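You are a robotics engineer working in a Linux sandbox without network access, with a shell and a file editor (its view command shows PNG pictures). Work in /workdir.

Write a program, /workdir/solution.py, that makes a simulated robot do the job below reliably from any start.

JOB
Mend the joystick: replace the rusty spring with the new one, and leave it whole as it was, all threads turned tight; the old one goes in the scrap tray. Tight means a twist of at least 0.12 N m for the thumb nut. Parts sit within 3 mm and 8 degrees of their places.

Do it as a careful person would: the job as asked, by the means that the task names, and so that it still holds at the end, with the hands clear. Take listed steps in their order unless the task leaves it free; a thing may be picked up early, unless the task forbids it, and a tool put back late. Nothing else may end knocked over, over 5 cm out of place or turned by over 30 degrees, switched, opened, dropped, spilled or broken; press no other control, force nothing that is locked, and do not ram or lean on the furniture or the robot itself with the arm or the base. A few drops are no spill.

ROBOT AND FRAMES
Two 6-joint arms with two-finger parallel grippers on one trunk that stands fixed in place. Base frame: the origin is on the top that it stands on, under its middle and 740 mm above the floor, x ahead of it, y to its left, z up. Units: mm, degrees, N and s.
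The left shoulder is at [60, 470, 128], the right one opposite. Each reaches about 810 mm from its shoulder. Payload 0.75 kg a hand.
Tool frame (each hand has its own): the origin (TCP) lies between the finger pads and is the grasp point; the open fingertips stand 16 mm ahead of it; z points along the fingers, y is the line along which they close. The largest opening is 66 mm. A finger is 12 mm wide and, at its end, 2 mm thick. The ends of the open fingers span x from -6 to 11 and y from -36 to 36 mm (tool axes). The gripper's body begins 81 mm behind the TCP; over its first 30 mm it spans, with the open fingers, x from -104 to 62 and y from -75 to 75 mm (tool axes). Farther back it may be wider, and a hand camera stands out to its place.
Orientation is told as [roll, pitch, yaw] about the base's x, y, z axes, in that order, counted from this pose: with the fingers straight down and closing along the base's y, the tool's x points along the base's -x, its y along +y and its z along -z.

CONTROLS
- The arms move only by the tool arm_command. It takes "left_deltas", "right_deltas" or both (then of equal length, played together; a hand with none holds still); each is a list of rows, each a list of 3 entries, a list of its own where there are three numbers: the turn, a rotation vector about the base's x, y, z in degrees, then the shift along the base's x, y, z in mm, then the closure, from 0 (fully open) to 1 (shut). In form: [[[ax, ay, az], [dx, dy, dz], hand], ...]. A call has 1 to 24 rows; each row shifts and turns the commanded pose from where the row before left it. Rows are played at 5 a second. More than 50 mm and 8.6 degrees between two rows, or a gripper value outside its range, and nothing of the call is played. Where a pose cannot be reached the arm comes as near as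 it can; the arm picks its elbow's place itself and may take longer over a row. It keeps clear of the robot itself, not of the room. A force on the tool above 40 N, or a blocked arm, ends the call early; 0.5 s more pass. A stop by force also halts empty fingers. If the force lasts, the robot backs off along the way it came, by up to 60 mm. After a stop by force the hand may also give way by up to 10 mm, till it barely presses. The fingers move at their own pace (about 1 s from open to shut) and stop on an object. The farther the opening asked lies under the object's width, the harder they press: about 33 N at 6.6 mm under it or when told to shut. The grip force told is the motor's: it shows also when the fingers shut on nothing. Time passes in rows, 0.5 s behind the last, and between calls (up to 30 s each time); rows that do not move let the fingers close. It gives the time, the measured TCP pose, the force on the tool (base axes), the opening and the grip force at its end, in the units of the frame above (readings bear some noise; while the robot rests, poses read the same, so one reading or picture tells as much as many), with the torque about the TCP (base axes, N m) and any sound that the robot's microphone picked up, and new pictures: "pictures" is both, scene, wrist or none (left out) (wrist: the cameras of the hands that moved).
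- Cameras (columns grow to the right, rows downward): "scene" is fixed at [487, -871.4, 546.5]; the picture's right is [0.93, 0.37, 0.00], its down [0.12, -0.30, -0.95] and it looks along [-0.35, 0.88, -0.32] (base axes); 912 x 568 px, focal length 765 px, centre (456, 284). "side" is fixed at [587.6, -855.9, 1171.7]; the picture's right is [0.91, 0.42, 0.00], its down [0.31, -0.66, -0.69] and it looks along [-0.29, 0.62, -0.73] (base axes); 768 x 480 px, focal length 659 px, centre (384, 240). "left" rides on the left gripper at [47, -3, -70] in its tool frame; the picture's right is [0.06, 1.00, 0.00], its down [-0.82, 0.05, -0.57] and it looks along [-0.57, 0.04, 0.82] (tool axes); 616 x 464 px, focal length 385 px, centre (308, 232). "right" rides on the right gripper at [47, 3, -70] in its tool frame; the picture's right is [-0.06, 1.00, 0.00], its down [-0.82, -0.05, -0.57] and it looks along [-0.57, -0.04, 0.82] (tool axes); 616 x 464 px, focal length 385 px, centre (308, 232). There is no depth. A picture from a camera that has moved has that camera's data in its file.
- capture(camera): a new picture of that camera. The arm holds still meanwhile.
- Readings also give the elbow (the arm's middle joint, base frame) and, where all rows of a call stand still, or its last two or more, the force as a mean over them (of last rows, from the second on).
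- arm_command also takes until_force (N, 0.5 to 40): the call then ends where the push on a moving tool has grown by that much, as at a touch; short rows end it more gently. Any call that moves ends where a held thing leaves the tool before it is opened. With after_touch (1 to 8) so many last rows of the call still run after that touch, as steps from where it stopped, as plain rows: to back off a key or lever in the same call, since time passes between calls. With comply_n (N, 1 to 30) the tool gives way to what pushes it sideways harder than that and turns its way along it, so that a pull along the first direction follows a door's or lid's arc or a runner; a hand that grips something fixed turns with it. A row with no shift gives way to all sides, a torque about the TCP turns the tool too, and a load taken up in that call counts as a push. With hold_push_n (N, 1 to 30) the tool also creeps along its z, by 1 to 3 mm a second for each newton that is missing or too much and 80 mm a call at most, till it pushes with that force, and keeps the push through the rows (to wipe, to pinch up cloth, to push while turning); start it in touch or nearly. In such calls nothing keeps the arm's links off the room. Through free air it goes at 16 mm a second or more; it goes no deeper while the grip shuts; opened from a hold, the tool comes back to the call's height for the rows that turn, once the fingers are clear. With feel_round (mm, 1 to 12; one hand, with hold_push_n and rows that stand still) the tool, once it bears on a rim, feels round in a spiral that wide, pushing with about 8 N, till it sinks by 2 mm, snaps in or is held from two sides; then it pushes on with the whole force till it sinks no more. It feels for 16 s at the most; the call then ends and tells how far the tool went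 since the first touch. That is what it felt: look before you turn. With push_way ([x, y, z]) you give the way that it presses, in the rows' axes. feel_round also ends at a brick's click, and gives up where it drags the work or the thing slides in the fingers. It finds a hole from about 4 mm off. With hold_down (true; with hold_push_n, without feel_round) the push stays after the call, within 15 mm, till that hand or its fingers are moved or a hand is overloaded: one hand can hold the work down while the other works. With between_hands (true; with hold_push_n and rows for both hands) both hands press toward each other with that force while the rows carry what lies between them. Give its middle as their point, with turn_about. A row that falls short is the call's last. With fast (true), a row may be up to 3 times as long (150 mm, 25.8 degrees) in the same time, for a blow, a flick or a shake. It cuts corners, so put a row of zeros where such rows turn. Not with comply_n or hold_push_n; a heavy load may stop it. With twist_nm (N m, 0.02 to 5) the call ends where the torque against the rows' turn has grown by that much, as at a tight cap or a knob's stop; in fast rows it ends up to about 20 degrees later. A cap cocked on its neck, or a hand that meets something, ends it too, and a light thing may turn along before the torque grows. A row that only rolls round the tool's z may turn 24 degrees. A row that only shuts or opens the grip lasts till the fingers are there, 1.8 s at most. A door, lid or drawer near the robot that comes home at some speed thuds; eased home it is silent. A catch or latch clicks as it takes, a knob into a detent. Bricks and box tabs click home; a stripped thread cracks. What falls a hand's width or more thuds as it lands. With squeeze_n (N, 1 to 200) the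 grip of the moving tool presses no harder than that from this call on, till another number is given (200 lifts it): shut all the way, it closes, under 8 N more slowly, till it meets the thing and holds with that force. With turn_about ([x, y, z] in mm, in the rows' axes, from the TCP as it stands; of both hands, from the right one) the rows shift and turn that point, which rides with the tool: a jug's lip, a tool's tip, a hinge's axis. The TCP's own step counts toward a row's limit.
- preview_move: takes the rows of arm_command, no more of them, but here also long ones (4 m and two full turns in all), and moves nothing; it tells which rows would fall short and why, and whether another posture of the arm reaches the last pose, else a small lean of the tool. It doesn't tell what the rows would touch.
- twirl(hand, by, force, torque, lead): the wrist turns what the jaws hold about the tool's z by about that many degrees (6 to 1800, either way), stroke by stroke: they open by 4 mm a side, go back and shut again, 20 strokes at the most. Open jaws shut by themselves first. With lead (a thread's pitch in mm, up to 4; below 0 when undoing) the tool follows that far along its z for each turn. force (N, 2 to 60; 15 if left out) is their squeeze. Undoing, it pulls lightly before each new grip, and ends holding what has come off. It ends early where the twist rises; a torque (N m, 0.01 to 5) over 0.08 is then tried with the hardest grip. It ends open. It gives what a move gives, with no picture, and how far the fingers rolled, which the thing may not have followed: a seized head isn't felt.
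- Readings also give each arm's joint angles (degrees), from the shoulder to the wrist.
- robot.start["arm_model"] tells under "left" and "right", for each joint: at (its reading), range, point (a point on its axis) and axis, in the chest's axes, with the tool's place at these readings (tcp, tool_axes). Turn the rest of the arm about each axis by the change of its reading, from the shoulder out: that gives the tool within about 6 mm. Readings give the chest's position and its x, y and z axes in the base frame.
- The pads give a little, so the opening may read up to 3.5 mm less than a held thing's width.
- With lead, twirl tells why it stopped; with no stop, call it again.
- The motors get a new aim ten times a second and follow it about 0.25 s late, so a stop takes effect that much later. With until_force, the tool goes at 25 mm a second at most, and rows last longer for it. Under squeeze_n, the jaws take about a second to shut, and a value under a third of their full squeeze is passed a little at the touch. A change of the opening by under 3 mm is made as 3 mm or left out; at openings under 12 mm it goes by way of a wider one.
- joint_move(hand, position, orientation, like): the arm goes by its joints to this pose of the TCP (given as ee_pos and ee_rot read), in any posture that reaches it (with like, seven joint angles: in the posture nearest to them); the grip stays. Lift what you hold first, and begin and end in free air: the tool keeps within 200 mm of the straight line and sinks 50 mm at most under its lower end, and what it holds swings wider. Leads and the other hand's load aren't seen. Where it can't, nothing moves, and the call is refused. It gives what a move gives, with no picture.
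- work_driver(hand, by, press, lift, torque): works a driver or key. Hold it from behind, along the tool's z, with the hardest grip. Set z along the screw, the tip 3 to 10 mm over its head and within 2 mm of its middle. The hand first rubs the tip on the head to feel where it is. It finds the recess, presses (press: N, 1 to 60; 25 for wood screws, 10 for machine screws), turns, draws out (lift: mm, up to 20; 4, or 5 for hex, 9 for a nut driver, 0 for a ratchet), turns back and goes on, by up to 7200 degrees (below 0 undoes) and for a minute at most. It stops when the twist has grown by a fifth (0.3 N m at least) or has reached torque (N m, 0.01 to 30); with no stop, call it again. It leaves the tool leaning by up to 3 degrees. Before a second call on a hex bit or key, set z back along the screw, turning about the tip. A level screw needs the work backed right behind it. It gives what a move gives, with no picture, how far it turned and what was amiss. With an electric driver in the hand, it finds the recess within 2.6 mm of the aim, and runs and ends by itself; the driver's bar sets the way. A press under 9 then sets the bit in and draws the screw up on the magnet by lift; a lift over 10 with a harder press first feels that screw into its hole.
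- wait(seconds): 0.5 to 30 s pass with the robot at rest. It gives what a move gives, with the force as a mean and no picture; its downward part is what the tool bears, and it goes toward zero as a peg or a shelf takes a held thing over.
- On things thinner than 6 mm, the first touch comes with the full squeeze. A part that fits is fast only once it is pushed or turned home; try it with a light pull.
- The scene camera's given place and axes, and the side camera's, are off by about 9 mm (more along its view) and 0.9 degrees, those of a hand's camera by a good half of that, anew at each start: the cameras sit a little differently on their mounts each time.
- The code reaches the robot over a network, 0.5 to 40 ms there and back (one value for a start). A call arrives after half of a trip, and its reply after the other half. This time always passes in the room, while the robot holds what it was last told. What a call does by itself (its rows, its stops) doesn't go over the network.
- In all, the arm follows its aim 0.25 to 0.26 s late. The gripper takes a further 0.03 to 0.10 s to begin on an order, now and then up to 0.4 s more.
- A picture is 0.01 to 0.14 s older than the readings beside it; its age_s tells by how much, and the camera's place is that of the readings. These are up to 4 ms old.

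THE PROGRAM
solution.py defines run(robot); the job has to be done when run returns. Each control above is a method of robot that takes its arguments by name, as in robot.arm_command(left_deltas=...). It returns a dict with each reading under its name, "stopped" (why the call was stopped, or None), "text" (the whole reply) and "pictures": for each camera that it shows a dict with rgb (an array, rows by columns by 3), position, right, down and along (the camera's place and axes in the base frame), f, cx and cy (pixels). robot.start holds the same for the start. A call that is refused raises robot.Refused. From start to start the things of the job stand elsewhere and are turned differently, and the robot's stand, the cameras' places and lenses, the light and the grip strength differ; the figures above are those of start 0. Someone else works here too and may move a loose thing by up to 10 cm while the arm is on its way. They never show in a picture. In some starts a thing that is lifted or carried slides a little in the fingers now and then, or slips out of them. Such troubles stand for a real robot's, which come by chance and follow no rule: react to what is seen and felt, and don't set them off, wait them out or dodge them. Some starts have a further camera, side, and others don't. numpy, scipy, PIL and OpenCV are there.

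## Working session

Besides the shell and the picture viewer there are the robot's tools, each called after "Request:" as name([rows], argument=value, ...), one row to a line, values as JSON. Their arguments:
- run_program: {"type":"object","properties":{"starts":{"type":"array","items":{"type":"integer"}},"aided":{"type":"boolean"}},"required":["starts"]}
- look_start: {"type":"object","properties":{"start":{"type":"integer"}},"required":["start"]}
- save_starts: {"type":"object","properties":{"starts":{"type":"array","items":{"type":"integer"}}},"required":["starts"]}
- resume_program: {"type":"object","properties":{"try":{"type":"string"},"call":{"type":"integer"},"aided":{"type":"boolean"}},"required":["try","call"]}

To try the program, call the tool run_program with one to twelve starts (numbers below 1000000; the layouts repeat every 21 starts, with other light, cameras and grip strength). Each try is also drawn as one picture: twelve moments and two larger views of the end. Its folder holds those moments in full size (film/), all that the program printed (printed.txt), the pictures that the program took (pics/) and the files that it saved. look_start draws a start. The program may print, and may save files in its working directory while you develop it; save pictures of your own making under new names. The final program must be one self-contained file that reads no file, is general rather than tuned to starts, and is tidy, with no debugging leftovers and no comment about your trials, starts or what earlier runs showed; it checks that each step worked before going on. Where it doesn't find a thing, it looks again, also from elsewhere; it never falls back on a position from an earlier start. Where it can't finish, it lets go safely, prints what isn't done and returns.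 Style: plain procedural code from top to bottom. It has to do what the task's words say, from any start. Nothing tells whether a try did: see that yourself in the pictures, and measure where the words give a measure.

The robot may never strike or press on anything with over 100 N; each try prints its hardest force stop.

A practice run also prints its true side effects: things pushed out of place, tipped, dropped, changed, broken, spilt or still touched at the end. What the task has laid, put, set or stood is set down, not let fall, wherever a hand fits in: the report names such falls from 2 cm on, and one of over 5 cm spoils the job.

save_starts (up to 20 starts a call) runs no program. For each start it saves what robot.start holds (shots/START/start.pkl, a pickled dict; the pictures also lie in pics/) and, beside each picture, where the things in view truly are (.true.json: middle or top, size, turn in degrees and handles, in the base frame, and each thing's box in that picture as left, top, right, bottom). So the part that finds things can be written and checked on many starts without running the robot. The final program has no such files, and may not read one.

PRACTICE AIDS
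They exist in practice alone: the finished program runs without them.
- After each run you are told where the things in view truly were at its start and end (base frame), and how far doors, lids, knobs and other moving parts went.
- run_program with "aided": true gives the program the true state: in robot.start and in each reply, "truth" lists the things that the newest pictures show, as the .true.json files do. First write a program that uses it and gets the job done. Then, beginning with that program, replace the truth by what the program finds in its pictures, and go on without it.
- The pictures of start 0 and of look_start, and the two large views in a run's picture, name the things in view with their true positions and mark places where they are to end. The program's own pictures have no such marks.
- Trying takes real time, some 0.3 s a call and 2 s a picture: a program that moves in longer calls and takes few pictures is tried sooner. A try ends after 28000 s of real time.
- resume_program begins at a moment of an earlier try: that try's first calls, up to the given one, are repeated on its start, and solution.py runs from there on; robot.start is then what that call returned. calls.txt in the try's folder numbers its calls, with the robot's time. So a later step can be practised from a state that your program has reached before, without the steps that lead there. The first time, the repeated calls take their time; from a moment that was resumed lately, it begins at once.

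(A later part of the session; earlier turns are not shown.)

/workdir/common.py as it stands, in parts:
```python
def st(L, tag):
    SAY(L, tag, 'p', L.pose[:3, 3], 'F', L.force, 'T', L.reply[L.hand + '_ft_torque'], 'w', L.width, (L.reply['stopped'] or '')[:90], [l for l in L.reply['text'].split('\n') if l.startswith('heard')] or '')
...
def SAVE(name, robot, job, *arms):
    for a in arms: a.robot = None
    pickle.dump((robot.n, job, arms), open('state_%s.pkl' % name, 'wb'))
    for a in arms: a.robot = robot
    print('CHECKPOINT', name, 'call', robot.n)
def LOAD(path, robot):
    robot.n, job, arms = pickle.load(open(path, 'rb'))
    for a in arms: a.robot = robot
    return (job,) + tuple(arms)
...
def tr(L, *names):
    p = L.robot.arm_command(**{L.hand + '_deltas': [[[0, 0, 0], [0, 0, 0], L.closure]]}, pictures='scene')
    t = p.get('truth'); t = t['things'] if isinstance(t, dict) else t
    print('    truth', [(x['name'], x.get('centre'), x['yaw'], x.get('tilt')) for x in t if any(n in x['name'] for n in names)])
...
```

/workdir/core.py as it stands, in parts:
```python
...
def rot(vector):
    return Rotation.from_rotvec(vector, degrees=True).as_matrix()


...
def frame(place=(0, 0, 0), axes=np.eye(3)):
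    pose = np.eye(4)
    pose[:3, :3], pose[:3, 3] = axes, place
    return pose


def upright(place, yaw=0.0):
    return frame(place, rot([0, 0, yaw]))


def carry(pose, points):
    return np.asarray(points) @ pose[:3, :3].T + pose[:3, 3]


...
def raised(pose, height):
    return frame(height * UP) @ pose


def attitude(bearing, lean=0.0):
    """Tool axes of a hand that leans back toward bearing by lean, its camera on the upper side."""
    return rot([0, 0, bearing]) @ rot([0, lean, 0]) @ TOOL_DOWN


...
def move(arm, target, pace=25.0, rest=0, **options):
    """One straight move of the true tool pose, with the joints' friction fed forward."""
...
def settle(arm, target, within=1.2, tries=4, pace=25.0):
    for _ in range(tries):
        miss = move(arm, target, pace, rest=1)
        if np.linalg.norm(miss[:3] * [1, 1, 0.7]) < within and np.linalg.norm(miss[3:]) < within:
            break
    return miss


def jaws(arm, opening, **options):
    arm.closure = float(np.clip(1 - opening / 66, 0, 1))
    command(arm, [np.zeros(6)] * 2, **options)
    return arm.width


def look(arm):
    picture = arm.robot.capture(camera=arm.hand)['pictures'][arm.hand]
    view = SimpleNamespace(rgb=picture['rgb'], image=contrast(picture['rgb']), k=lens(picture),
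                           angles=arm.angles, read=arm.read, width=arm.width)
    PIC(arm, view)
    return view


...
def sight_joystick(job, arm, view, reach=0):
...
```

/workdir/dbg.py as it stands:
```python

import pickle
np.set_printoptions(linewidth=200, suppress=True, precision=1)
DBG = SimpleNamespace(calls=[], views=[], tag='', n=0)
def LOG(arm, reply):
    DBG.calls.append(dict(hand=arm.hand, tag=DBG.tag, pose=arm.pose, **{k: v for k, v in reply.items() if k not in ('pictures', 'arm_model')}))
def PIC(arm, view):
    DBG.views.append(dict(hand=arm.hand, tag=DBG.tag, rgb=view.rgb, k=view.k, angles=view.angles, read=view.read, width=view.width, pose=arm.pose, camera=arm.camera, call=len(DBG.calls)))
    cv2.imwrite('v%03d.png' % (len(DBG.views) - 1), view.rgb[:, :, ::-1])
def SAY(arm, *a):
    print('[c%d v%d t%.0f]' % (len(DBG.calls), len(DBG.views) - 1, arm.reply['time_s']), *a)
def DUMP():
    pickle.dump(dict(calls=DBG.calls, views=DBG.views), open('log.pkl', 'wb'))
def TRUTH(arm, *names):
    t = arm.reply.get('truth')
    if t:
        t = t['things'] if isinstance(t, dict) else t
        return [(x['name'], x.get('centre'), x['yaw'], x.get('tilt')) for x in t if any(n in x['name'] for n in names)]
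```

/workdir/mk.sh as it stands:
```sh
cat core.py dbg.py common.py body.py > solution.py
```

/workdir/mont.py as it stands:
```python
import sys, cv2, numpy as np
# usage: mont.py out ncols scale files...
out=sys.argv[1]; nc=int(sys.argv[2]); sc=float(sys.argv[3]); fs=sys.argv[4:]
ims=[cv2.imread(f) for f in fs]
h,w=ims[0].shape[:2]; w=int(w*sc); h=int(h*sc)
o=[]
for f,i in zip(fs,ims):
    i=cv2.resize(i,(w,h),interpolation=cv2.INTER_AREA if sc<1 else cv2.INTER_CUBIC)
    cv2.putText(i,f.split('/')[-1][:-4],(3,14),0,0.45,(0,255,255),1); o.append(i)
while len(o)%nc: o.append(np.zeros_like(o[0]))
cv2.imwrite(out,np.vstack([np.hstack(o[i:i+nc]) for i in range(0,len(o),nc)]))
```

```bash
cd /workdir && cut -c1-230 runs/011_start1/printed.txt | head -90; python3 mont.py tmp/m.png 4 0.6 runs/011_start1/v00[789].png runs/011_start1/v01[0-8].png
```

```text
fingers 0.8333333333333334 [-2.2  4.6  4.4 -0.  -0.1  0.1]
6 q 0.94 [-0.  -0.3 -1.  -0.1 -0.   0. ] offs [ 0.  -0.  -0.4 -0.4  1.7  2.2] J [-3.7  0.6  0.   0.   0.   0.2] cam [ 1.  -0.1 -0.8 -0.1 -0.5 -0.2]
[c14 v6 t33] cap p [146.6 100.4 256.9] F [ 0.4 -5.4  1.3] T [-0.05, -0.02, 0.12] w 16.9  
[c15 v6 t36] pull p [145.9 102.8 296.8] F [-1.1  9.4 -6.6] T [-0.07, 0.02, -0.09] w 16.9  ['heard: pop']
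[c18 v6 t44] down p [171.1 300.   19.2] F [ 1.  -2.4 -0.8] T [-0.1, -0.08, -0.02] w 16.9 stopped in row 8 (left hand): the force on the tool changed by as much as was asked; the c 
CHECKPOINT cap call 32
[c26 v7 t57] rolled p [146.  100.3 291. ] F [ 1.  -6.7  3.2] T [-0.05, 0.0, 0.05] w 40.0  
[c29 v7 t61] grip p [145.8 100.7 242. ] F [ 0.9  0.7 -0.1] T [-0.1, 0.05, -0.11] w 19.7  
[c30 v7 t65] turn p [146.3 101.6 242.9] F [ 0.   2.7 -7.9] T [-0.05, -0.07, -0.12] w 19.3  
    truth [('stick head', [149.0, 101.0, 204.0], -89.0, 0), ('thumb nut', [151.0, 101.0, 230.0], -140.0, 0), ('joystick base', [151.0, 101.0, 123.0], -89.0, 0)]
CHECKPOINT nut0 call 40
[c36 v8 t74] grip p [147.6  99.7 243. ] F [-0.6  4.1 -1.1] T [0.0, -0.09, -0.07] w 19.6  
[c37 v8 t78] turn p [146.2  99.5 243.9] F [-0.5  5.6 -2. ] T [0.02, 0.16, -0.09] w 19.6  
    truth [('stick head', [149.0, 101.0, 204.0], -89.0, 0), ('thumb nut', [151.0, 101.0, 230.0], 180.0, 0), ('joystick base', [151.0, 101.0, 123.0], -89.0, 0)]
CHECKPOINT nut1 call 49
[c41 v9 t85] grip p [147.  100.6 242.5] F [ 1.5 -9.6  3.6] T [0.13, -0.08, 0.05] w 19.7  
[c42 v9 t89] turn p [146.6 101.3 243.6] F [ 1.5 -1.2  0.9] T [0.13, 0.07, -0.06] w 19.7  
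    truth [('stick head', [149.0, 102.0, 204.0], -89.0, 0), ('thumb nut', [151.0, 102.0, 231.0], 138.0, 0), ('joystick base', [151.0, 102.0, 123.0], -89.0, 0)]
CHECKPOINT nut2 call 56
[c48 v10 t98] grip p [148.3 100.6 244.6] F [ 0.5 -6.9  5.9] T [0.15, -0.11, 0.1] w 19.3  
[c49 v10 t102] turn p [146.6 100.5 245.4] F [-0.1  0.2  1.1] T [-0.02, 0.07, -0.11] w 19.3  
    truth [('stick head', [149.0, 102.0, 204.0], -89.0, 0), ('thumb nut', [151.0, 102.0, 232.0], 98.0, 0), ('joystick base', [151.0, 102.0, 123.0], -89.0, 0)]
CHECKPOINT nut3 call 65
[c53 v11 t110] grip p [147.8 100.6 245.8] F [ 0.2  4.6 -0.9] T [0.02, -0.14, 0.03] w 19.7  
[c54 v11 t113] turn p [146.4 100.2 247.2] F [-0.4  7.8 -5.5] T [0.1, 0.01, -0.1] w 19.6  
    truth [('stick head', [149.0, 102.0, 204.0], -89.0, 0), ('thumb nut', [151.0, 102.0, 233.0], 58.0, 0), ('joystick base', [151.0, 102.0, 123.0], -89.0, 0)]
CHECKPOINT nut4 call 72
[c58 v12 t120] grip p [147.8 101.2 245.1] F [ 0.7 -4.4  2. ] T [0.09, -0.03, 0.11] w 19.5  
[c59 v12 t124] turn p [146.8 100.5 245.6] F [-0.4  0.4 -1.9] T [-0.01, -0.1, -0.11] w 19.3  
    truth [('stick head', [149.0, 102.0, 204.0], -89.0, 0), ('thumb nut', [151.0, 102.0, 234.0], 14.0, 0), ('joystick base', [151.0, 102.0, 123.0], -89.0, 0)]
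CHECKPOINT nut5 call 79
[c63 v13 t131] grip p [148.1 100.3 246.8] F [-0.6  7.7  0.2] T [-0.12, 0.04, -0.03] w 19.3  
[c64 v13 t134] turn p [146.5  99.5 247.8] F [-1.3  9.8 -1.3] T [-0.07, 0.04, -0.1] w 19.5  
[c65 v13 t136] tug p [146.4  99.7 253.7] F [-1.4  7.9 -6.1] T [-0.1, -0.06, -0.07] w 19.5  
    truth [('stick head', [149.0, 102.0, 204.0], -89.0, 0), ('thumb nut', [151.0, 101.0, 241.0], -26.0, 1), ('joystick base', [151.0, 102.0, 123.0], -89.0, 0)]
[c66 v13 t138] back p [146.6  99.4 251.8] F [ 0.7 -1.1  6.4] T [0.2, 0.1, -0.11] w 19.5  
    truth [('stick head', [149.0, 102.0, 204.0], -89.0, 0), ('thumb nut', [151.0, 102.0, 235.0], -22.0, 0), ('joystick base', [151.0, 102.0, 123.0], -89.0, 0)]
CHECKPOINT nut6 call 89
[c73 v14 t148] grip p [146.8 102.1 248.1] F [-0.2  5.9 -0.4] T [0.06, -0.08, -0.08] w 19.7  
[c74 v14 t152] turn p [146.7 101.7 250.5] F [ 1.3  5.  -1.8] T [0.05, -0.06, -0.04] w 19.7  
[c75 v14 t153] tug p [146.1 101.8 255.9] F [-0.4  9.5 -6.6] T [-0.07, -0.01, -0.09] w 19.7  
    truth [('stick head', [149.0, 102.0, 204.0], -89.0, 0), ('thumb nut', [150.0, 101.0, 242.0], -89.0, 0), ('joystick base', [151.0, 102.0, 123.0], -89.0, 0)]
[c76 v14 t155] back p [146.8 101.4 254.6] F [ 2.4 -1.   7.2] T [0.16, 0.12, -0.11] w 19.7  
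    truth [('stick head', [149.0, 102.0, 204.0], -89.0, 0), ('thumb nut', [151.0, 102.0, 235.0], -89.0, 0), ('joystick base', [151.0, 102.0, 123.0], -89.0, 0)]
CHECKPOINT nut7 call 102
[c83 v15 t166] grip p [147.4 101.6 249.3] F [-1.1  5.5 -0.3] T [0.09, -0.11, -0.11] w 19.7  
[c84 v15 t168] turn p [159.5 105.  251.5] F [ 0.2 -0.1  0. ] T [0.05, -0.05, 0.12] w 0.0 stopped in row 6 (left hand): the held thing left the tool; the commanded pose is now the  
[c85 v15 t169] tug p [158.8 106.5 255.8] F [-1.8  7.5 -6. ] T [-0.04, -0.07, 0.07] w 0.0  
    truth [('stick head', [148.0, 100.0, 204.0], -88.0, 0), ('thumb nut', [149.0, 101.0, 235.0], -151.0, 0), ('joystick base', [149.0, 101.0, 123.0], -88.0, 0)]
[c86 v15 t171] back p [159.7 104.  254.8] F [ 0.7 -3.5  3.3] T [0.09, -0.04, 0.11] w 0.0  
    truth [('stick head', [148.0, 100.0, 204.0], -88.0, 0), ('thumb nut', [149.0, 101.0, 235.0], -130.0, 0), ('joystick base', [149.0, 101.0, 123.0], -88.0, 0)]
CHECKPOINT nut8 call 115
[c92 v16 t180] grip p [148.   99.9 250.2] F [-1.7  2.9  0.3] T [-0.14, 0.05, 0.06] w 12.2  
[c93 v16 t182] turn p [151.6  97.9 251.9] F [-1.7  0.4 -1.9] T [0.14, 0.02, 0.07] w 0.0 stopped in row 3 (left hand): the held thing left the tool; the commanded pose is now the  
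[c94 v16 t183] tug p [151.9 100.4 256.7] F [-3.   8.7 -6. ] T [-0.07, 0.0, 0.07] w 0.0  
    truth [('stick head', [144.0, 109.0, 204.0], -87.0, 0), ('thumb nut', [146.0, 109.0, 235.0], -136.0, 0), ('joystick base', [146.0, 109.0, 123.0], -87.0, 0)]
[c95 v16 t185] back p [152.6  97.8 256.8] F [ 0.5 -2.6  3.7] T [0.1, 0.02, 0.07] w 0.0  
    truth [('stick head', [144.0, 109.0, 204.0], -87.0, 0), ('thumb nut', [146.0, 109.0, 235.0], -123.0, 0), ('joystick base', [146.0, 109.0, 123.0], -87.0, 0)]
CHECKPOINT nut9 call 127
[c99 v17 t191] grip p [148.  100.3 249.4] F [ 2.2 -3.8  3.6] T [0.09, 0.07, -0.09] w 13.9  
[c100 v17 t193] turn p [157.7 106.5 250.1] F [-0.6 -0.5  1.1] T [0.05, -0.05, 0.12] w 0.0 stopped in row 5 (left hand): the held thing left the tool; the commanded pose is now the  
[c101 v17 t194] tug p [157.  108.2 254.2] F [-1.8  7.9 -6.4] T [-0.06, -0.1, 0.08] w 0.0  
    truth [('stick head', [144.0, 109.0, 204.0], -87.0, 0), ('thumb nut', [146.0, 109.0, 235.0], -143.0, 0), ('joystick base', [146.0, 109.0, 123.0], -87.0, 0)]
[c102 v17 t196] back p [157.8 105.3 252.6] F [ 0.2 -3.3  3.8] T [0.09, -0.05, 0.14] w 0.0  
    truth [('stick head', [144.0, 109.0, 204.0], -87.0, 0), ('thumb nut', [145.0, 109.0, 235.0], -96.0, 0), ('joystick base', [146.0, 109.0, 123.0], -87.0, 0)]
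CHECKPOINT nut10 call 137
[c108 v18 t204] grip p [147.9 100.6 251. ] F [-0.7  3.3 -0.4] T [0.05, 0.05, -0.01] w 13.9  
[c109 v18 t206] turn p [151.3  98.2 252.3] F [-1.6  0.7 -1.3] T [0.08, 0.06, 0.14] w 0.0 stopped in row 3 (left hand): the held thing left the tool; the commanded pose is now the  
[c110 v18 t207] tug p [151.1 100.4 256.4] F [-2.1  7.5 -6.2] T [-0.14, -0.02, 0.12] w 0.0  
    truth [('stick head', [144.0, 109.0, 204.0], -87.0, 0), ('thumb nut', [146.0, 109.0, 235.0], -135.0, 0), ('joystick base', [146.0, 109.0, 123.0], -87.0, 0)]
[c111 v18 t209] back p [151.9  98.1 255.5] F [ 0.9 -3.4  4.7] T [0.13, 0.04, 0.07] w 0.0  
    truth [('stick head', [144.0, 109.0, 204.0], -87.0, 0), ('thumb nut', [146.0, 109.0, 235.0], -132.0, 0), ('joystick base', [146.0, 109.0, 123.0], -87.0, 0)]
CHECKPOINT nut11 call 149
[c118 v19 t218] grip p [147.9 100.4 251.1] F [ 0.8  0.4 -0.7] T [0.08, -0.01, -0.01] w 13.4  
[c119 v19 t219] turn p [152.9 100.4 252.3] F [ 1.4 -0.5  0.3] T [0.06, -0.08, 0.03] w 0.0 stopped in row 3 (left hand): the held thing left the tool; the commanded pose is now the  
[c120 v19 t221] tug p [152.6 102.  257.3] F [-2.   6.9 -4.1] T [-0.03, -0.07, -0.01] w 0.0  
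    truth [('stick head', [144.0, 109.0, 204.0], -87.0, 0), ('thumb nut', [146.0, 109.0, 235.0], -137.0, 0), ('joystick base', [146.0, 109.0, 123.0], -87.0, 0)]
[c121 v19 t223] back p [153.3  99.4 255.5] F [ 1.2 -4.3  4.7] T [0.09, -0.05, 0.01] w 0.0  
    truth [('stick head', [144.0, 109.0, 204.0], -87.0, 0), ('thumb nut', [146.0, 109.0, 235.0], -137.0, 0), ('joystick base', [146.0, 109.0, 123.0], -87.0, 0)]
CHECKPOINT nut12 call 162
[c128 v20 t232] grip p [149.6  98.5 252.6] F [ 2.1 -6.2  3.3] T [0.12, -0.06, 0.05] w 0.0  
[c129 v20 t235] turn p [150.2  99.4 254.5] F [ 3.2 -5.3  5.4] T [0.11, -0.05, -0.06] w 0.0  
[c130 v20 t236] tug p [150.4 100.9 255.8] F [ 0.7  3.2 -7.1] T [-0.21, 0.02, -0.06] w 0.0  
    truth [('stick head', [144.0, 109.0, 204.0], -87.0, 0), ('thumb nut', [146.0, 109.0, 235.0], -175.0, 0), ('joystick base', [146.0, 109.0, 123.0], -87.0, 0)]
[c131 v20 t238] back p [150.2  99.6 254.8] F [ 3.4 -9.9  7.6] T [0.07, 0.09, -0.09] w 0.0  
    truth [('stick head', [139.0, 112.0, 204.0], -86.0, 0), ('thumb nut', [141.0, 113.0, 235.0], -179.0, 0), ('joystick base', [141.0, 113.0, 123.0], -86.0, 0)]
CHECKPOINT nut13 call 175
```

View /workdir/tmp/m.png

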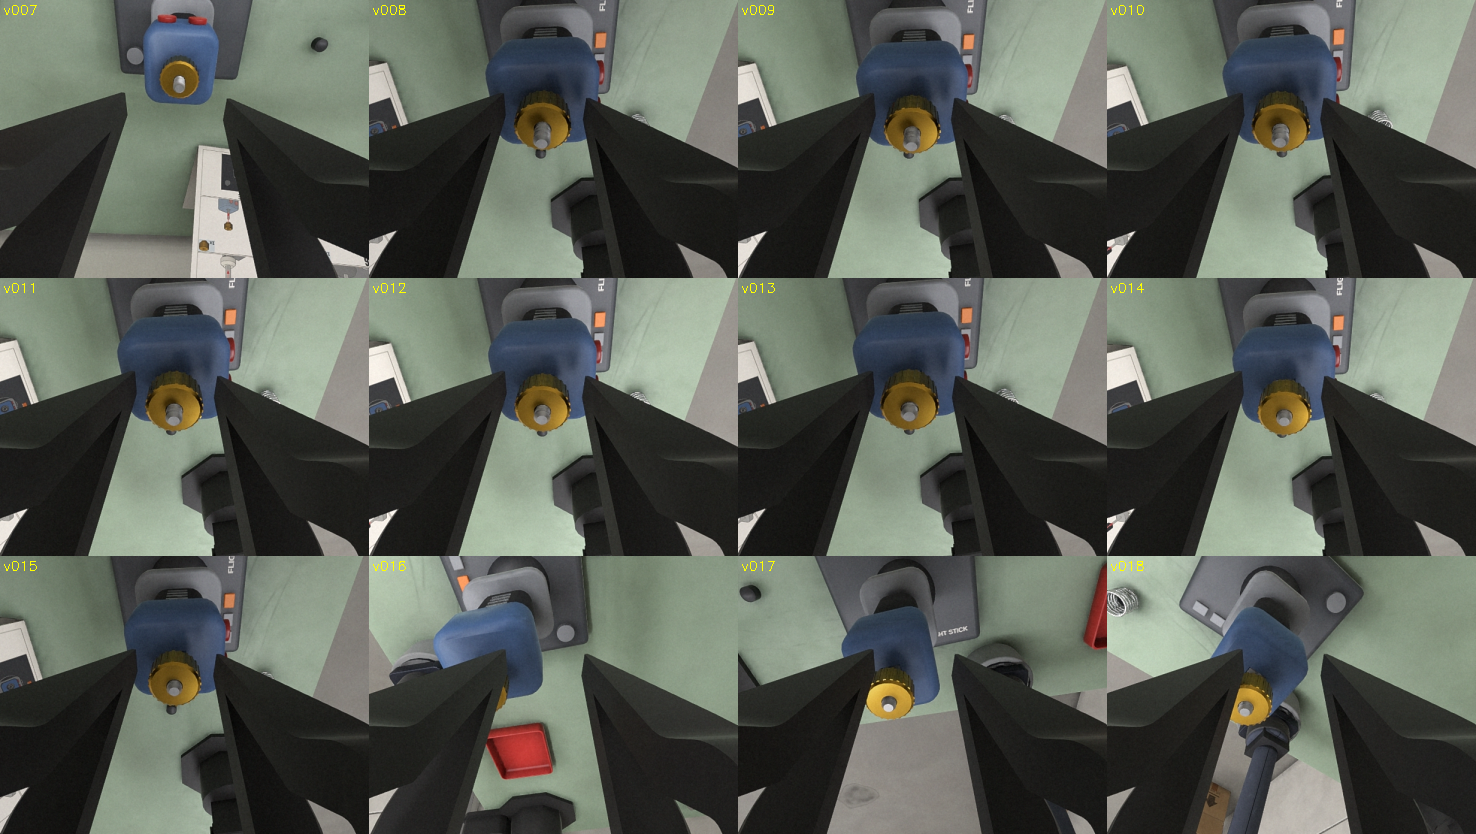

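```bash
cd /workdir
cat > body.py <<'E'
def main(robot):
    job, L = LOAD('/workdir/runs/011_start1/state_nut6.pkl', robot)
    def at(p, b, lean=0): return frame(job.joystick[:3, 3] + p, attitude(b, lean))
    def resight():
        v = look(L)
        pose, q, _ = sight_joystick(job, L, v, 20)
        J = L.pose @ L.camera @ pose
        top = carry(J, [0, 0, 200])
        print('resight q %.2f' % q, top - job.joystick[:3, 3])
        job.joystick = upright([top[0], top[1], 0], np.degrees(np.arctan2(J[1, 0], J[0, 0])))
    def park(p, b, lean, z, w):
        move(L, frame([p[0], p[1], L.pose[2, 3]], attitude(b, lean)))
        move(L, frame([p[0], p[1], z + 15], attitude(b, lean)), rest=2); look(L)
        move(L, frame([p[0], p[1], z - 8], attitude(b, lean)), pace=3, until_force=4); st(L, 'down')
        jaws(L, w); look(L)
        move(L, raised(L.pose, 60), pace=10, rest=2); look(L)
        move(L, frame([p[0], p[1], 290], attitude(b, lean)))
    settle(L, at([0, 0, 244], 85), pace=8)
    jaws(L, 0); st(L, 'nut')
    move(L, at([0, 0, 290], 85), pace=4, rest=2); st(L, 'up'); look(L)
    job.parts.remove('nut')
    park([220, 300], 0, 0, 17, 36)
    jaws(L, 66)
    settle(L, at([0, 0, 280], 0)); resight()
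    settle(L, at([0, 0, 260], 0))
    settle(L, at([0, 0, 216], 0), pace=8); look(L)
    jaws(L, 0); st(L, 'head'); look(L)
    move(L, at([0, 0, 290], 0), pace=4, rest=2); st(L, 'up'); look(L)
    job.parts.remove('head')
    park([280, 290], 0, 0, 28, 66)
    settle(L, at([0, 0, 280], 0)); resight()
    settle(L, at([0, 10, 270], 90, 45)); look(L)
    settle(L, at([10, 0, 270], 0, 45)); look(L)
    settle(L, at([0, 0, 260], 0))
    settle(L, at([0, 0, 182], 0), pace=8); look(L)
    jaws(L, 0); st(L, 'grip'); look(L)
    move(L, at([0, 0, 320], 0), pace=4, rest=2); st(L, 'up'); look(L)
    job.parts.remove('grip')
    park([300, 200], 0, 0, 54, 66)
    settle(L, at([10, 0, 270], 0, 45)); look(L)
    SAVE('rest', robot, job, L)
    settle(L, at([10, 0, 200], 0, 45)); resight()
    settle(L, at([7, 0, 160], 0, 45)); look(L)
    tr(L, '')
E
sh mk.sh
```

```text
(no output)
```

Request:
resume_program(try="011_start1", call=89, aided=true)

```text
start 1: the program ran to its end; ended at 249 s after 79 calls; force stops 0; side effects: none; picture: runs/012_start1/film.png
truly, at the start (base frame, mm): new spring middle [22.0, 248.0, 15.0], turned -38.0 degrees; spring cup middle [150.0, 100.0, 88.0], turned -90.0 degrees; spacer collar middle [150.0, 100.0, 104.0], turned -90.0 degrees; hand rest middle [150.0, 100.0, 120.0], turned -90.0 degrees; rubber grip middle [150.0, 100.0, 158.0], turned -90.0 degrees; stick head middle [148.0, 100.0, 204.0], turned -90.0 degrees; thumb nut middle [150.0, 100.0, 229.0], turned -90.0 degrees; end cap middle [150.0, 100.0, 246.0], turned -90.0 degrees; rusty spring middle [150.0, 100.0, 65.0], turned -90.0 degrees; scrap top [80.0, -200.0, 4.0], turned -90.0 degrees; pliers middle [453.0, -443.0, 8.0], turned -75.0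 degrees; joystick leaflet middle [484.0, 341.0, 133.0], turned -96.0 degrees; torch middle [600.0, -400.0, 22.0], turned -100.0 degrees; joystick base middle [150.0, 100.0, 123.0], turned -90.0 degrees
truly, at the end (base frame, mm): new spring middle [22.0, 248.0, 15.0], turned -38.0 degrees; spring cup middle [151.0, 102.0, 88.0], turned -89.0 degrees; spacer collar middle [151.0, 102.0, 104.0], turned -89.0 degrees; hand rest middle [151.0, 102.0, 120.0], turned -90.0 degrees; rubber grip middle [301.0, 200.0, 30.0], turned -90.0 degrees; stick head middle [282.0, 289.0, 16.0], turned -90.0 degrees; thumb nut middle [219.0, 306.0, 8.0], turned -108.0 degrees; end cap middle [174.0, 299.0, 8.0], turned -90.0 degrees; rusty spring middle [151.0, 102.0, 65.0], turned -89.0 degrees; scrap top [80.0, -200.0, 4.0], turned -90.0 degrees; joystick base middle [151.0, 102.0, 123.0], turned -89.0 degrees; scrap tray middle [80.0, -200.0, 13.0], turned -90.0 degrees; pliers middle [453.0, -443.0, 8.0], turned -75.0 degrees; joystick leaflet middle [484.0, 341.0, 133.0], turned -96.0 degrees; torch middle [600.0, -400.0, 22.0], turned -100.0 degrees
[c4 v-1 t144] nut p [146.9 101.  243.2] F [ 0.2 -1.3  0. ] T [0.01, 0.01, 0.05] w 19.3  
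[c5 v-1 t148] up p [145.1 100.9 292.2] F [-1.9  9.  -7.7] T [-0.07, -0.02, 0.07] w 19.3  
[c8 v1 t156] down p [215.4 306.3  17.6] F [-1.2  1.1  0. ] T [-0.1, -0.14, 0.06] w 19.3 stopped in row 7 (left hand): the force on the tool changed by as much as was asked; the c 
resight q 0.82 [  0.7   1.8 200.3]
[c17 v5 t172] head p [147.2 102.9 215. ] F [-1.2 -2.3  0.5] T [-0.2, 0.03, 0.01] w 42.8  
[c18 v6 t177] up p [146. 105. 291.] F [-1.8  8.9 -6.9] T [-0.07, -0.01, -0.07] w 42.8  
[c21 v8 t185] down p [280.4 290.3  28.2] F [ 1.  -1.3 -0.5] T [-0.11, -0.19, -0.03] w 42.8 stopped in row 8 (left hand): the force on the tool changed by as much as was asked; the c 
resight q 0.74 [  1.    0.2 200.8]
[c39 v14 t216] grip p [148.1 102.4 180.7] F [-1.2  3.3 -0.3] T [0.05, -0.05, 0.09] w 28.3  
[c41 v15 t225] up p [147.6 101.8 319.2] F [-2.2 10.1 -8.6] T [-0.09, 0.01, -0.09] w 31.1  
[c44 v17 t232] down p [298.8 201.4  53.7] F [-2.3  2.5  2.1] T [-0.07, -0.24, 0.04] w 30.9 stopped in row 7 (left hand): the force on the tool changed by as much as was asked; the c 
CHECKPOINT rest call 161
resight q 0.83 [ -0.6   0.3 201.1]
    truth [('new spring', [22.0, 248.0, 15.0], -38.0, 0), ('spring cup', [151.0, 102.0, 88.0], -89.0, 0), ('spacer collar', [151.0, 102.0, 104.0], -89.0, 0), ('hand rest', [151.0, 102.0, 120.0], -90.0, 0), ('rubber grip', [301.0, 200.0, 30.0], -90.0, 0), ('stick head', [282.0, 289.0, 16.0], -90.0, 0), ('thumb nut', [219.0, 306.0, 8.0], -108.0, 0), ('end cap', [174.0, 299.0, 8.0], -90.0, 0), ('rusty spring', [151.0, 102.0, 65.0], -89.0, 0), ('scrap', None, -90.0, None), ('joystick base', [151.0, 102.0, 123.0], -89.0, 0), ('scrap tray', [80.0, -200.0, 13.0], -90.0, 0), ('pliers', [453.0, -443.0, 8.0], -75.0, 1), ('joystick leaflet', [484.0, 341.0, 133.0], -96.0, 0), ('torch',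 [600.0, -400.0, 22.0], -100.0, 0)]
```

```bash
cd /workdir && python3 mont.py tmp/m.png 4 0.62 runs/012_start1/v00[0-9].png runs/012_start1/v01[0-1].png;  python3 mont.py tmp/m2.png 4 0.62 runs/012_start1/v01[2-9].png runs/012_start1/v02*.png
```

```text
(no output)
```

View /workdir/tmp/m.png

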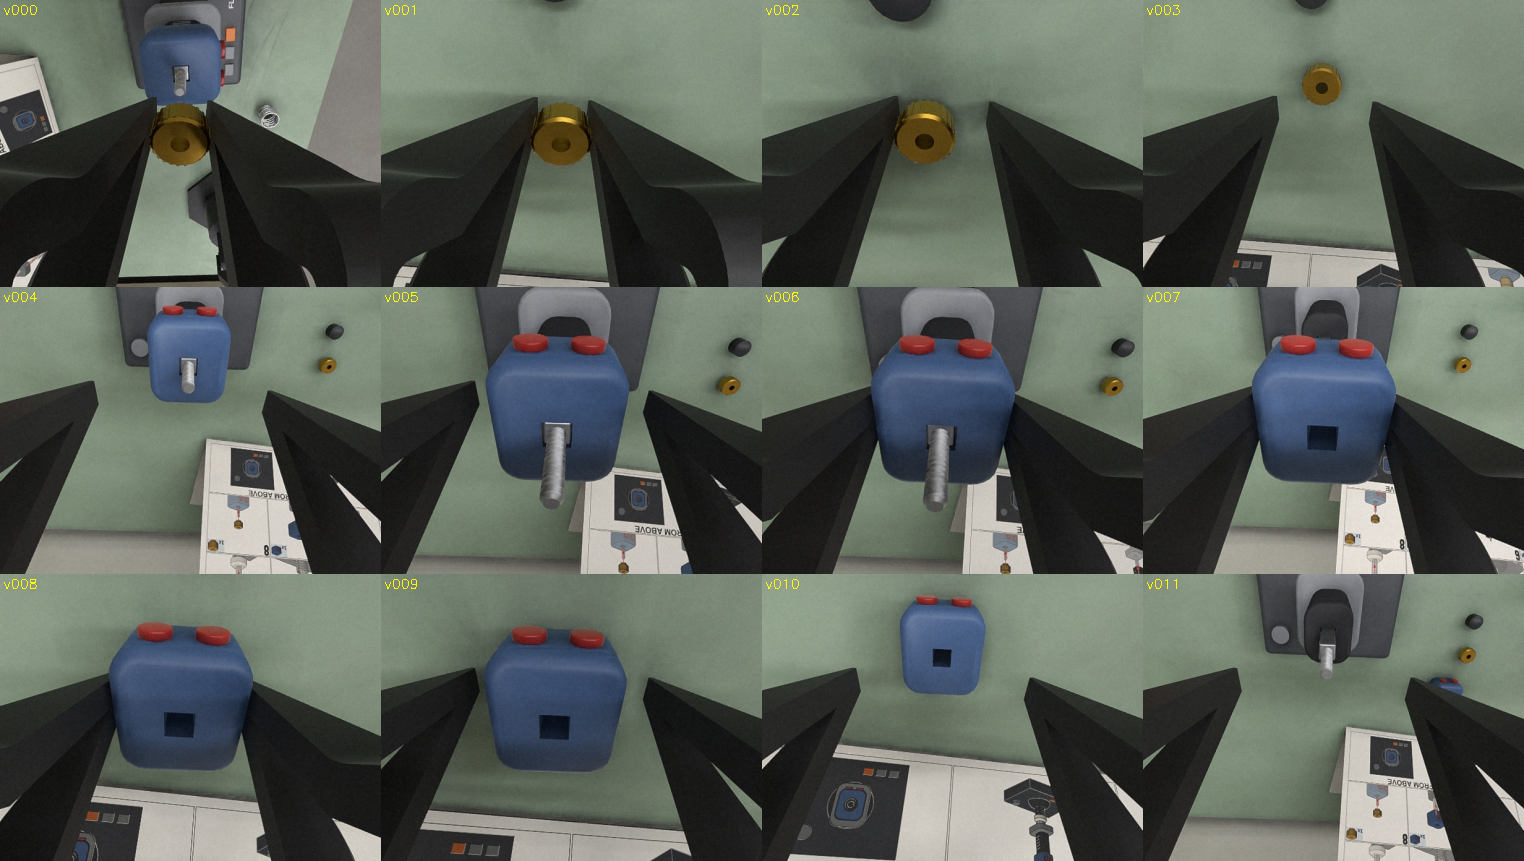

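View /workdir/tmp/m2.png

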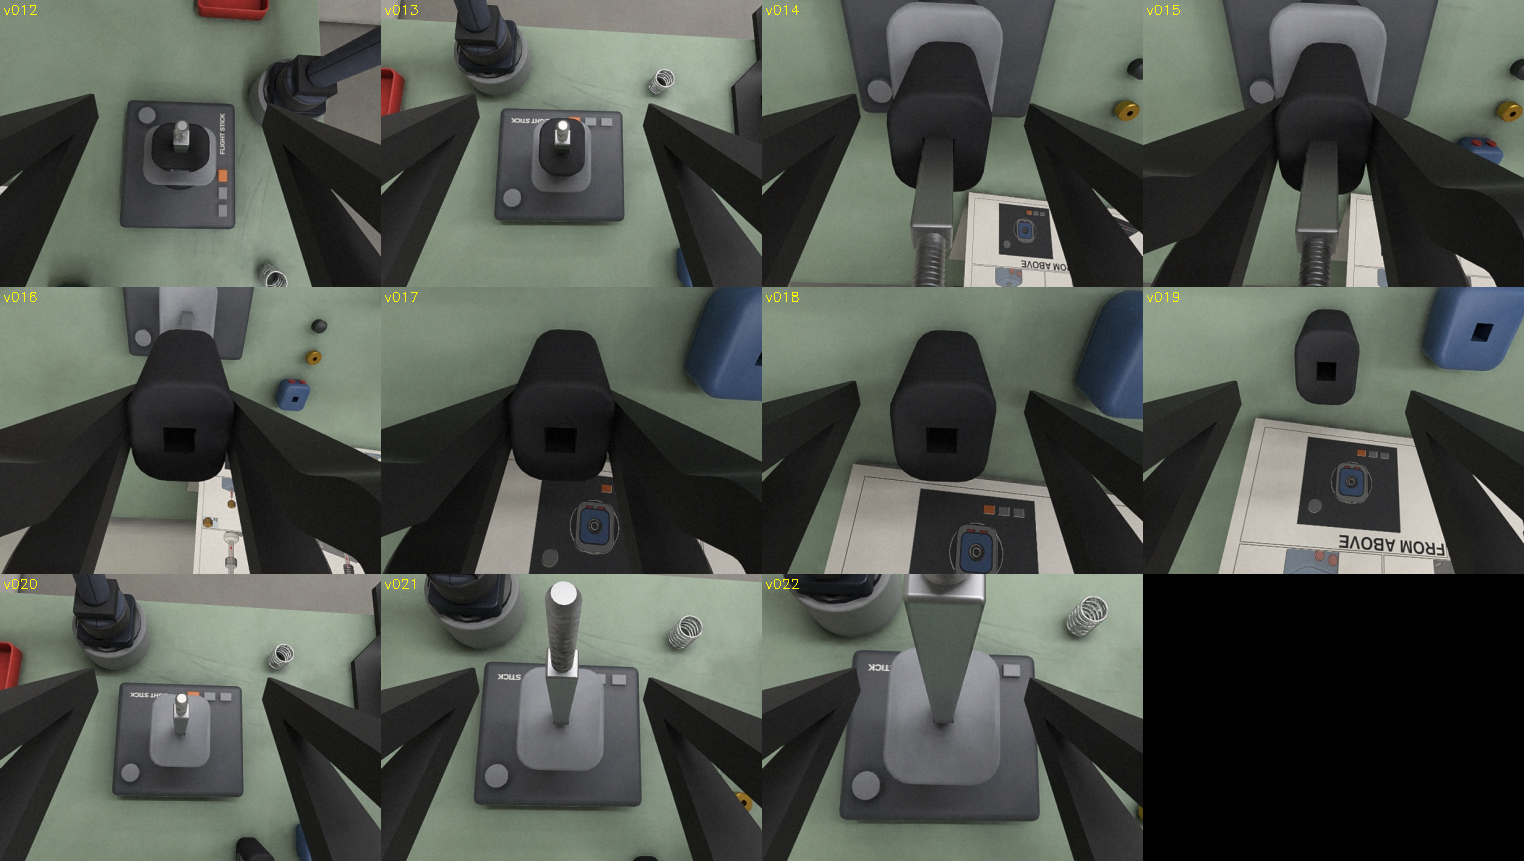

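```bash
cd /workdir
cat > body.py <<'E'
def main(robot):
    job, L = LOAD('/workdir/runs/012_start1/state_rest.pkl', robot)
    def at(p, b, lean=0): return frame(job.joystick[:3, 3] + p, attitude(b, lean))
    def low(p, b, lean=44):
        R = attitude(b, lean)
        return frame(np.array(p) + rot([0, 0, b]) @ [-1.5, 0, 2] - R @ [-2.6, 0, 17], R)
    def resight():
        v = look(L)
        pose, q, _ = sight_joystick(job, L, v, 20)
        J = L.pose @ L.camera @ pose
        top = carry(J, [0, 0, 120])
        print('resight q %.2f' % q, top - job.joystick[:3, 3])
        job.joystick = upright([top[0], top[1], 0], np.degrees(np.arctan2(J[1, 0], J[0, 0])))
    def park(p, b, w):
        move(L, low([p[0], p[1], 280], b)); 
        move(L, low([p[0], p[1], 60], b), rest=1)
        print(settle(L, low([p[0], p[1], 12], b))); look(L)
        move(L, low([p[0], p[1], -8], b), pace=3, until_force=4); st(L, 'down')
        jaws(L, w); st(L, 'open'); look(L)
        move(L, raised(L.pose, 60), pace=10, rest=2); look(L)
        move(L, low([p[0], p[1], 280], b))
    for name, z, spot, b in [('rest', 112, (190, 245), 60), ('collar', 96.5, (100, 290), 60), ('cup', 80, (100, 230), 60), ('spring', 62, (40, 170), 60)]:
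        P = job.joystick[:3, 3]
        jaws(L, 66)
        settle(L, low(P + [0, 0, 270], 0))
        settle(L, low(P + [8, 0, 190], 0)); resight()
        P = job.joystick[:3, 3]
        settle(L, low(P + [0, 0, z + 25], 0)); look(L)
        print(settle(L, low(P + [0, 0, z], 0), pace=8)); look(L)
        jaws(L, 0); st(L, name); look(L)
        move(L, low(P + [0, 0, 275], 0), pace=4, rest=2); st(L, 'up'); look(L)
        job.parts.remove(name)
        park(spot, b, 66)
        tr(L, 'rest', 'collar', 'cup', 'spring', 'base')
    settle(L, low(P + [0, 0, 270], 0)); look(L)
    SAVE('bare', robot, job, L)
    settle(L, low(P + [8, 0, 190], 0)); resight()
    settle(L, low(P + [60, 0, 190], 0, 70)); look(L)
    settle(L, low(P + [40, 0, 100], 0, 70)); look(L)
E
sh mk.sh
```

```text
(no output)
```

Request:
resume_program(try="012_start1", call=161, aided=true)

```text
start 1: the program crashed; ended at 318 s after 59 calls; force stops 0; side effects: fs collar is still touched; picture: runs/013_start1/film.png
truly, at the start (base frame, mm): new spring middle [22.0, 248.0, 15.0], turned -38.0 degrees; spring cup middle [150.0, 100.0, 88.0], turned -90.0 degrees; spacer collar middle [150.0, 100.0, 104.0], turned -90.0 degrees; hand rest middle [150.0, 100.0, 120.0], turned -90.0 degrees; rubber grip middle [150.0, 100.0, 158.0], turned -90.0 degrees; stick head middle [148.0, 100.0, 204.0], turned -90.0 degrees; thumb nut middle [150.0, 100.0, 229.0], turned -90.0 degrees; end cap middle [150.0, 100.0, 246.0], turned -90.0 degrees; rusty spring middle [150.0, 100.0, 65.0], turned -90.0 degrees; scrap top [80.0, -200.0, 4.0], turned -90.0 degrees; pliers middle [453.0, -443.0, 8.0], turned -75.0 degrees; joystick leaflet middle [484.0, 341.0, 133.0], turned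 -96.0 degrees; torch middle [600.0, -400.0, 22.0], turned -100.0 degrees; joystick base middle [150.0, 100.0, 123.0], turned -90.0 degrees
truly, at the end (base frame, mm): new spring middle [22.0, 248.0, 15.0], turned -38.0 degrees; spring cup middle [151.0, 102.0, 88.0], turned -89.0 degrees; spacer collar middle [78.0, 317.0, 82.0], turned -29.0 degrees; hand rest middle [193.0, 243.0, 8.0], turned -31.0 degrees; rubber grip middle [301.0, 201.0, 30.0], turned -90.0 degrees; stick head middle [282.0, 290.0, 16.0], turned -90.0 degrees; thumb nut middle [219.0, 306.0, 8.0], turned -108.0 degrees; rusty spring middle [151.0, 102.0, 65.0], turned -89.0 degrees; scrap top [80.0, -200.0, 4.0], turned -90.0 degrees; joystick base middle [151.0, 102.0, 123.0], turned -89.0 degrees; pliers middle [453.0, -443.0, 8.0], turned -75.0 degrees; joystick leaflet middle [484.0, 341.0, 133.0], turned -96.0 degrees; torch middle [600.0, -400.0, 22.0], turned -100.0 degrees
resight q 0.80 [ -0.4   0.1 121. ]
[-0.6 -0.3 -0.2 -0.  -0.1  0.1]
[c11 v2 t256] rest p [156.6 102.9 128.4] F [ 1.1 -1.2  3.3] T [-0.12, -0.12, -0.03] w 54.7  
[c13 v3 t266] up p [155.4  99.9 289.1] F [-6.   9.4 -6. ] T [-0.11, -0.15, -0.01] w 54.7  
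[ 0.5 -0.1  0.   0.1  0.1  0.2]
[c20 v5 t277] down p [193.4 252.5  23.6] F [ 2.5 -1.8 -6.1] T [0.03, -0.17, 0.07] w 54.7 stopped in row 3 (left hand): the force on the tool changed by as much as was asked; the c 
[c21 v5 t278] open p [193.4 252.9  24.7] F [ 3.5 -1.5 -3.7] T [-0.09, 0.06, -0.03] w 65.8  
    truth [('new spring', [22.0, 248.0, 15.0], -38.0, 0), ('spring cup', [151.0, 102.0, 88.0], -89.0, 0), ('spacer collar', [151.0, 102.0, 104.0], -89.0, 0), ('hand rest', [193.0, 243.0, 8.0], -31.0, 0), ('rusty spring', [151.0, 102.0, 65.0], -89.0, 0), ('joystick base', [151.0, 102.0, 123.0], -89.0, 0)]
resight q 0.83 [ -0.4   0.  121.1]
[-0.6  0.   0.1  0.3  0.1 -0. ]
[c37 v10 t301] collar p [156.8 103.2 111.4] F [-0.8 -0.6  2.4] T [0.07, -0.11, 0.09] w 26.7  
[c39 v11 t311] up p [155.7  99.3 289.1] F [-5.   7.2 -5.9] T [-0.05, -0.13, 0.05] w 26.7  
Traceback (most recent call last):
  File "solution.py", line 457, in run
    try: main(Counted(robot))
         ~~~~^^^^^^^^^^^^^^^^
  File "solution.py", line 508, in main
    park(spot, b, 66)
    ~~~~^^^^^^^^^^^^^
  File "solution.py", line 492, in park
    print(settle(L, low([p[0], p[1], 12], b))); look(L)
          ~~~~~~^^^^^^^^^^^^^^^^^^^^^^^^^^^^^
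  File "solution.py", line 347, in settle
    miss = move(arm, target, pace, rest=1)
  File "solution.py", line 332, in move
    command(arm, steps + [np.zeros(6)] * rest, **options)
    ~~~~~~~^^^^^^^^^^^^^^^^^^^^^^^^^^^^^^^^^^^^^^^^^^^^^^
  File "solution.py", line 297, in command
    stopped = note(arm, arm.robot.arm_command(**{arm.hand + '_deltas': rows}, **options))['stopped']
                        ~~~~~~~~~~~~~~~~~~~~~^^^^^^^^^^^^^^^^^^^^^^^^^^^^^^^^^^^^^^^^^^^
  File "solution.py", line 444, in g
    r = f(*a, **k); s.n += 1
Refused: row 1 steps farther than a row can; nothing moved
```

```bash
cd /workdir && python3 mont.py tmp/m.png 4 0.62 runs/013_start1/v0*.png; python3 - <<'E'
import pickle,numpy as np
d=pickle.load(open('runs/013_start1/log.pkl','rb'))
for c in d['calls'][-6:]:
    print(c['time_s'],c['left_ee_pos'],c['left_ee_rot'],c['left_joint angles'],c['left_ft_force'],c['stopped'])
print(d['calls'][-1]['text'][:1500])
E
```

```text
311.3 [155.9, 93.9, 286.9] [-3.5, 44.4, -3.4] [57.7, 16.5, 0.0, 67.7, 41.9, 115.4, 67.6] [-5.0, 7.2, -5.9] None
313.8 [108.5, 291.9, 297.9] [-4.3, 44.2, 56.2] [25.7, -44.7, 0.0, 123.7, 45.1, 99.3, 91.9] [1.5, -2.7, 3.3] None
316.1 [107.5, 296.2, 88.3] [-2.6, 43.5, 59.1] [24.9, -34.7, 0.0, 160.5, 48.8, 66.4, 59.5] [1.2, 0.9, 4.0] None
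316.9 [107.4, 296.2, 88.2] [-2.6, 43.5, 59.1] [24.9, -34.7, 0.0, 160.5, 48.8, 66.3, 59.5] [0.4, 2.2, 5.0] None
317.6 [106.5, 296.7, 87.5] [-2.6, 43.5, 58.8] [24.9, -34.6, 0.0, 160.7, 48.8, 66.3, 59.1] [0.8, -1.4, 3.3] None
318.4 [83.8, 322.1, 88.0] [2.6, 40.9, 57.6] [22.6, -39.4, 0.0, 161.4, 41.4, 74.6, 61.7] [3.4, -2.3, 0.4] None
time_s: 318.4
left_ee_pos: [83.8, 322.1, 88.0]
left_ee_rot: [2.6, 40.9, 57.6]
left_ft_force: [3.4, -2.3, 0.4]
left_ft_torque: [-0.08, -0.04, 0.03]
left_gripper_width: 26.7
left_grip_force: 32.5
left_joint angles: [22.6, -39.4, 0.0, 161.4, 41.4, 74.6, 61.7]
left_elbow: [-72.9, 526.2, 398.1]
left hand out of reach, approached as far as the arm can: row 1 (row 1: the arm would meet the robot's body; short by 7.0 mm and 1.0 degrees)
right_ee_pos: [299.9, -471.0, 324.0]
right_ee_rot: [-0.1, 1.1, -0.5]
right_ft_force: [-1.9, -0.4, -2.0]
right_ft_torque: [0.01, -0.1, 0.02]
right_gripper_width: 65.9
right_grip_force: 0.0
right_joint angles: [-0.2, -19.0, 0.0, 91.1, -0.1, 109.1, 0.2]
right_elbow: [17.9, -469.9, 431.2]
left joints allow a turn about the tool's z of: [0.0, 0.0]
chest position: [0.1, 0.1, 127.8]
chest axes: [[1.0, 0.0, 0.0], [0.0, 1.0, 0.0], [0.0, 0.0, 1.0]]
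```

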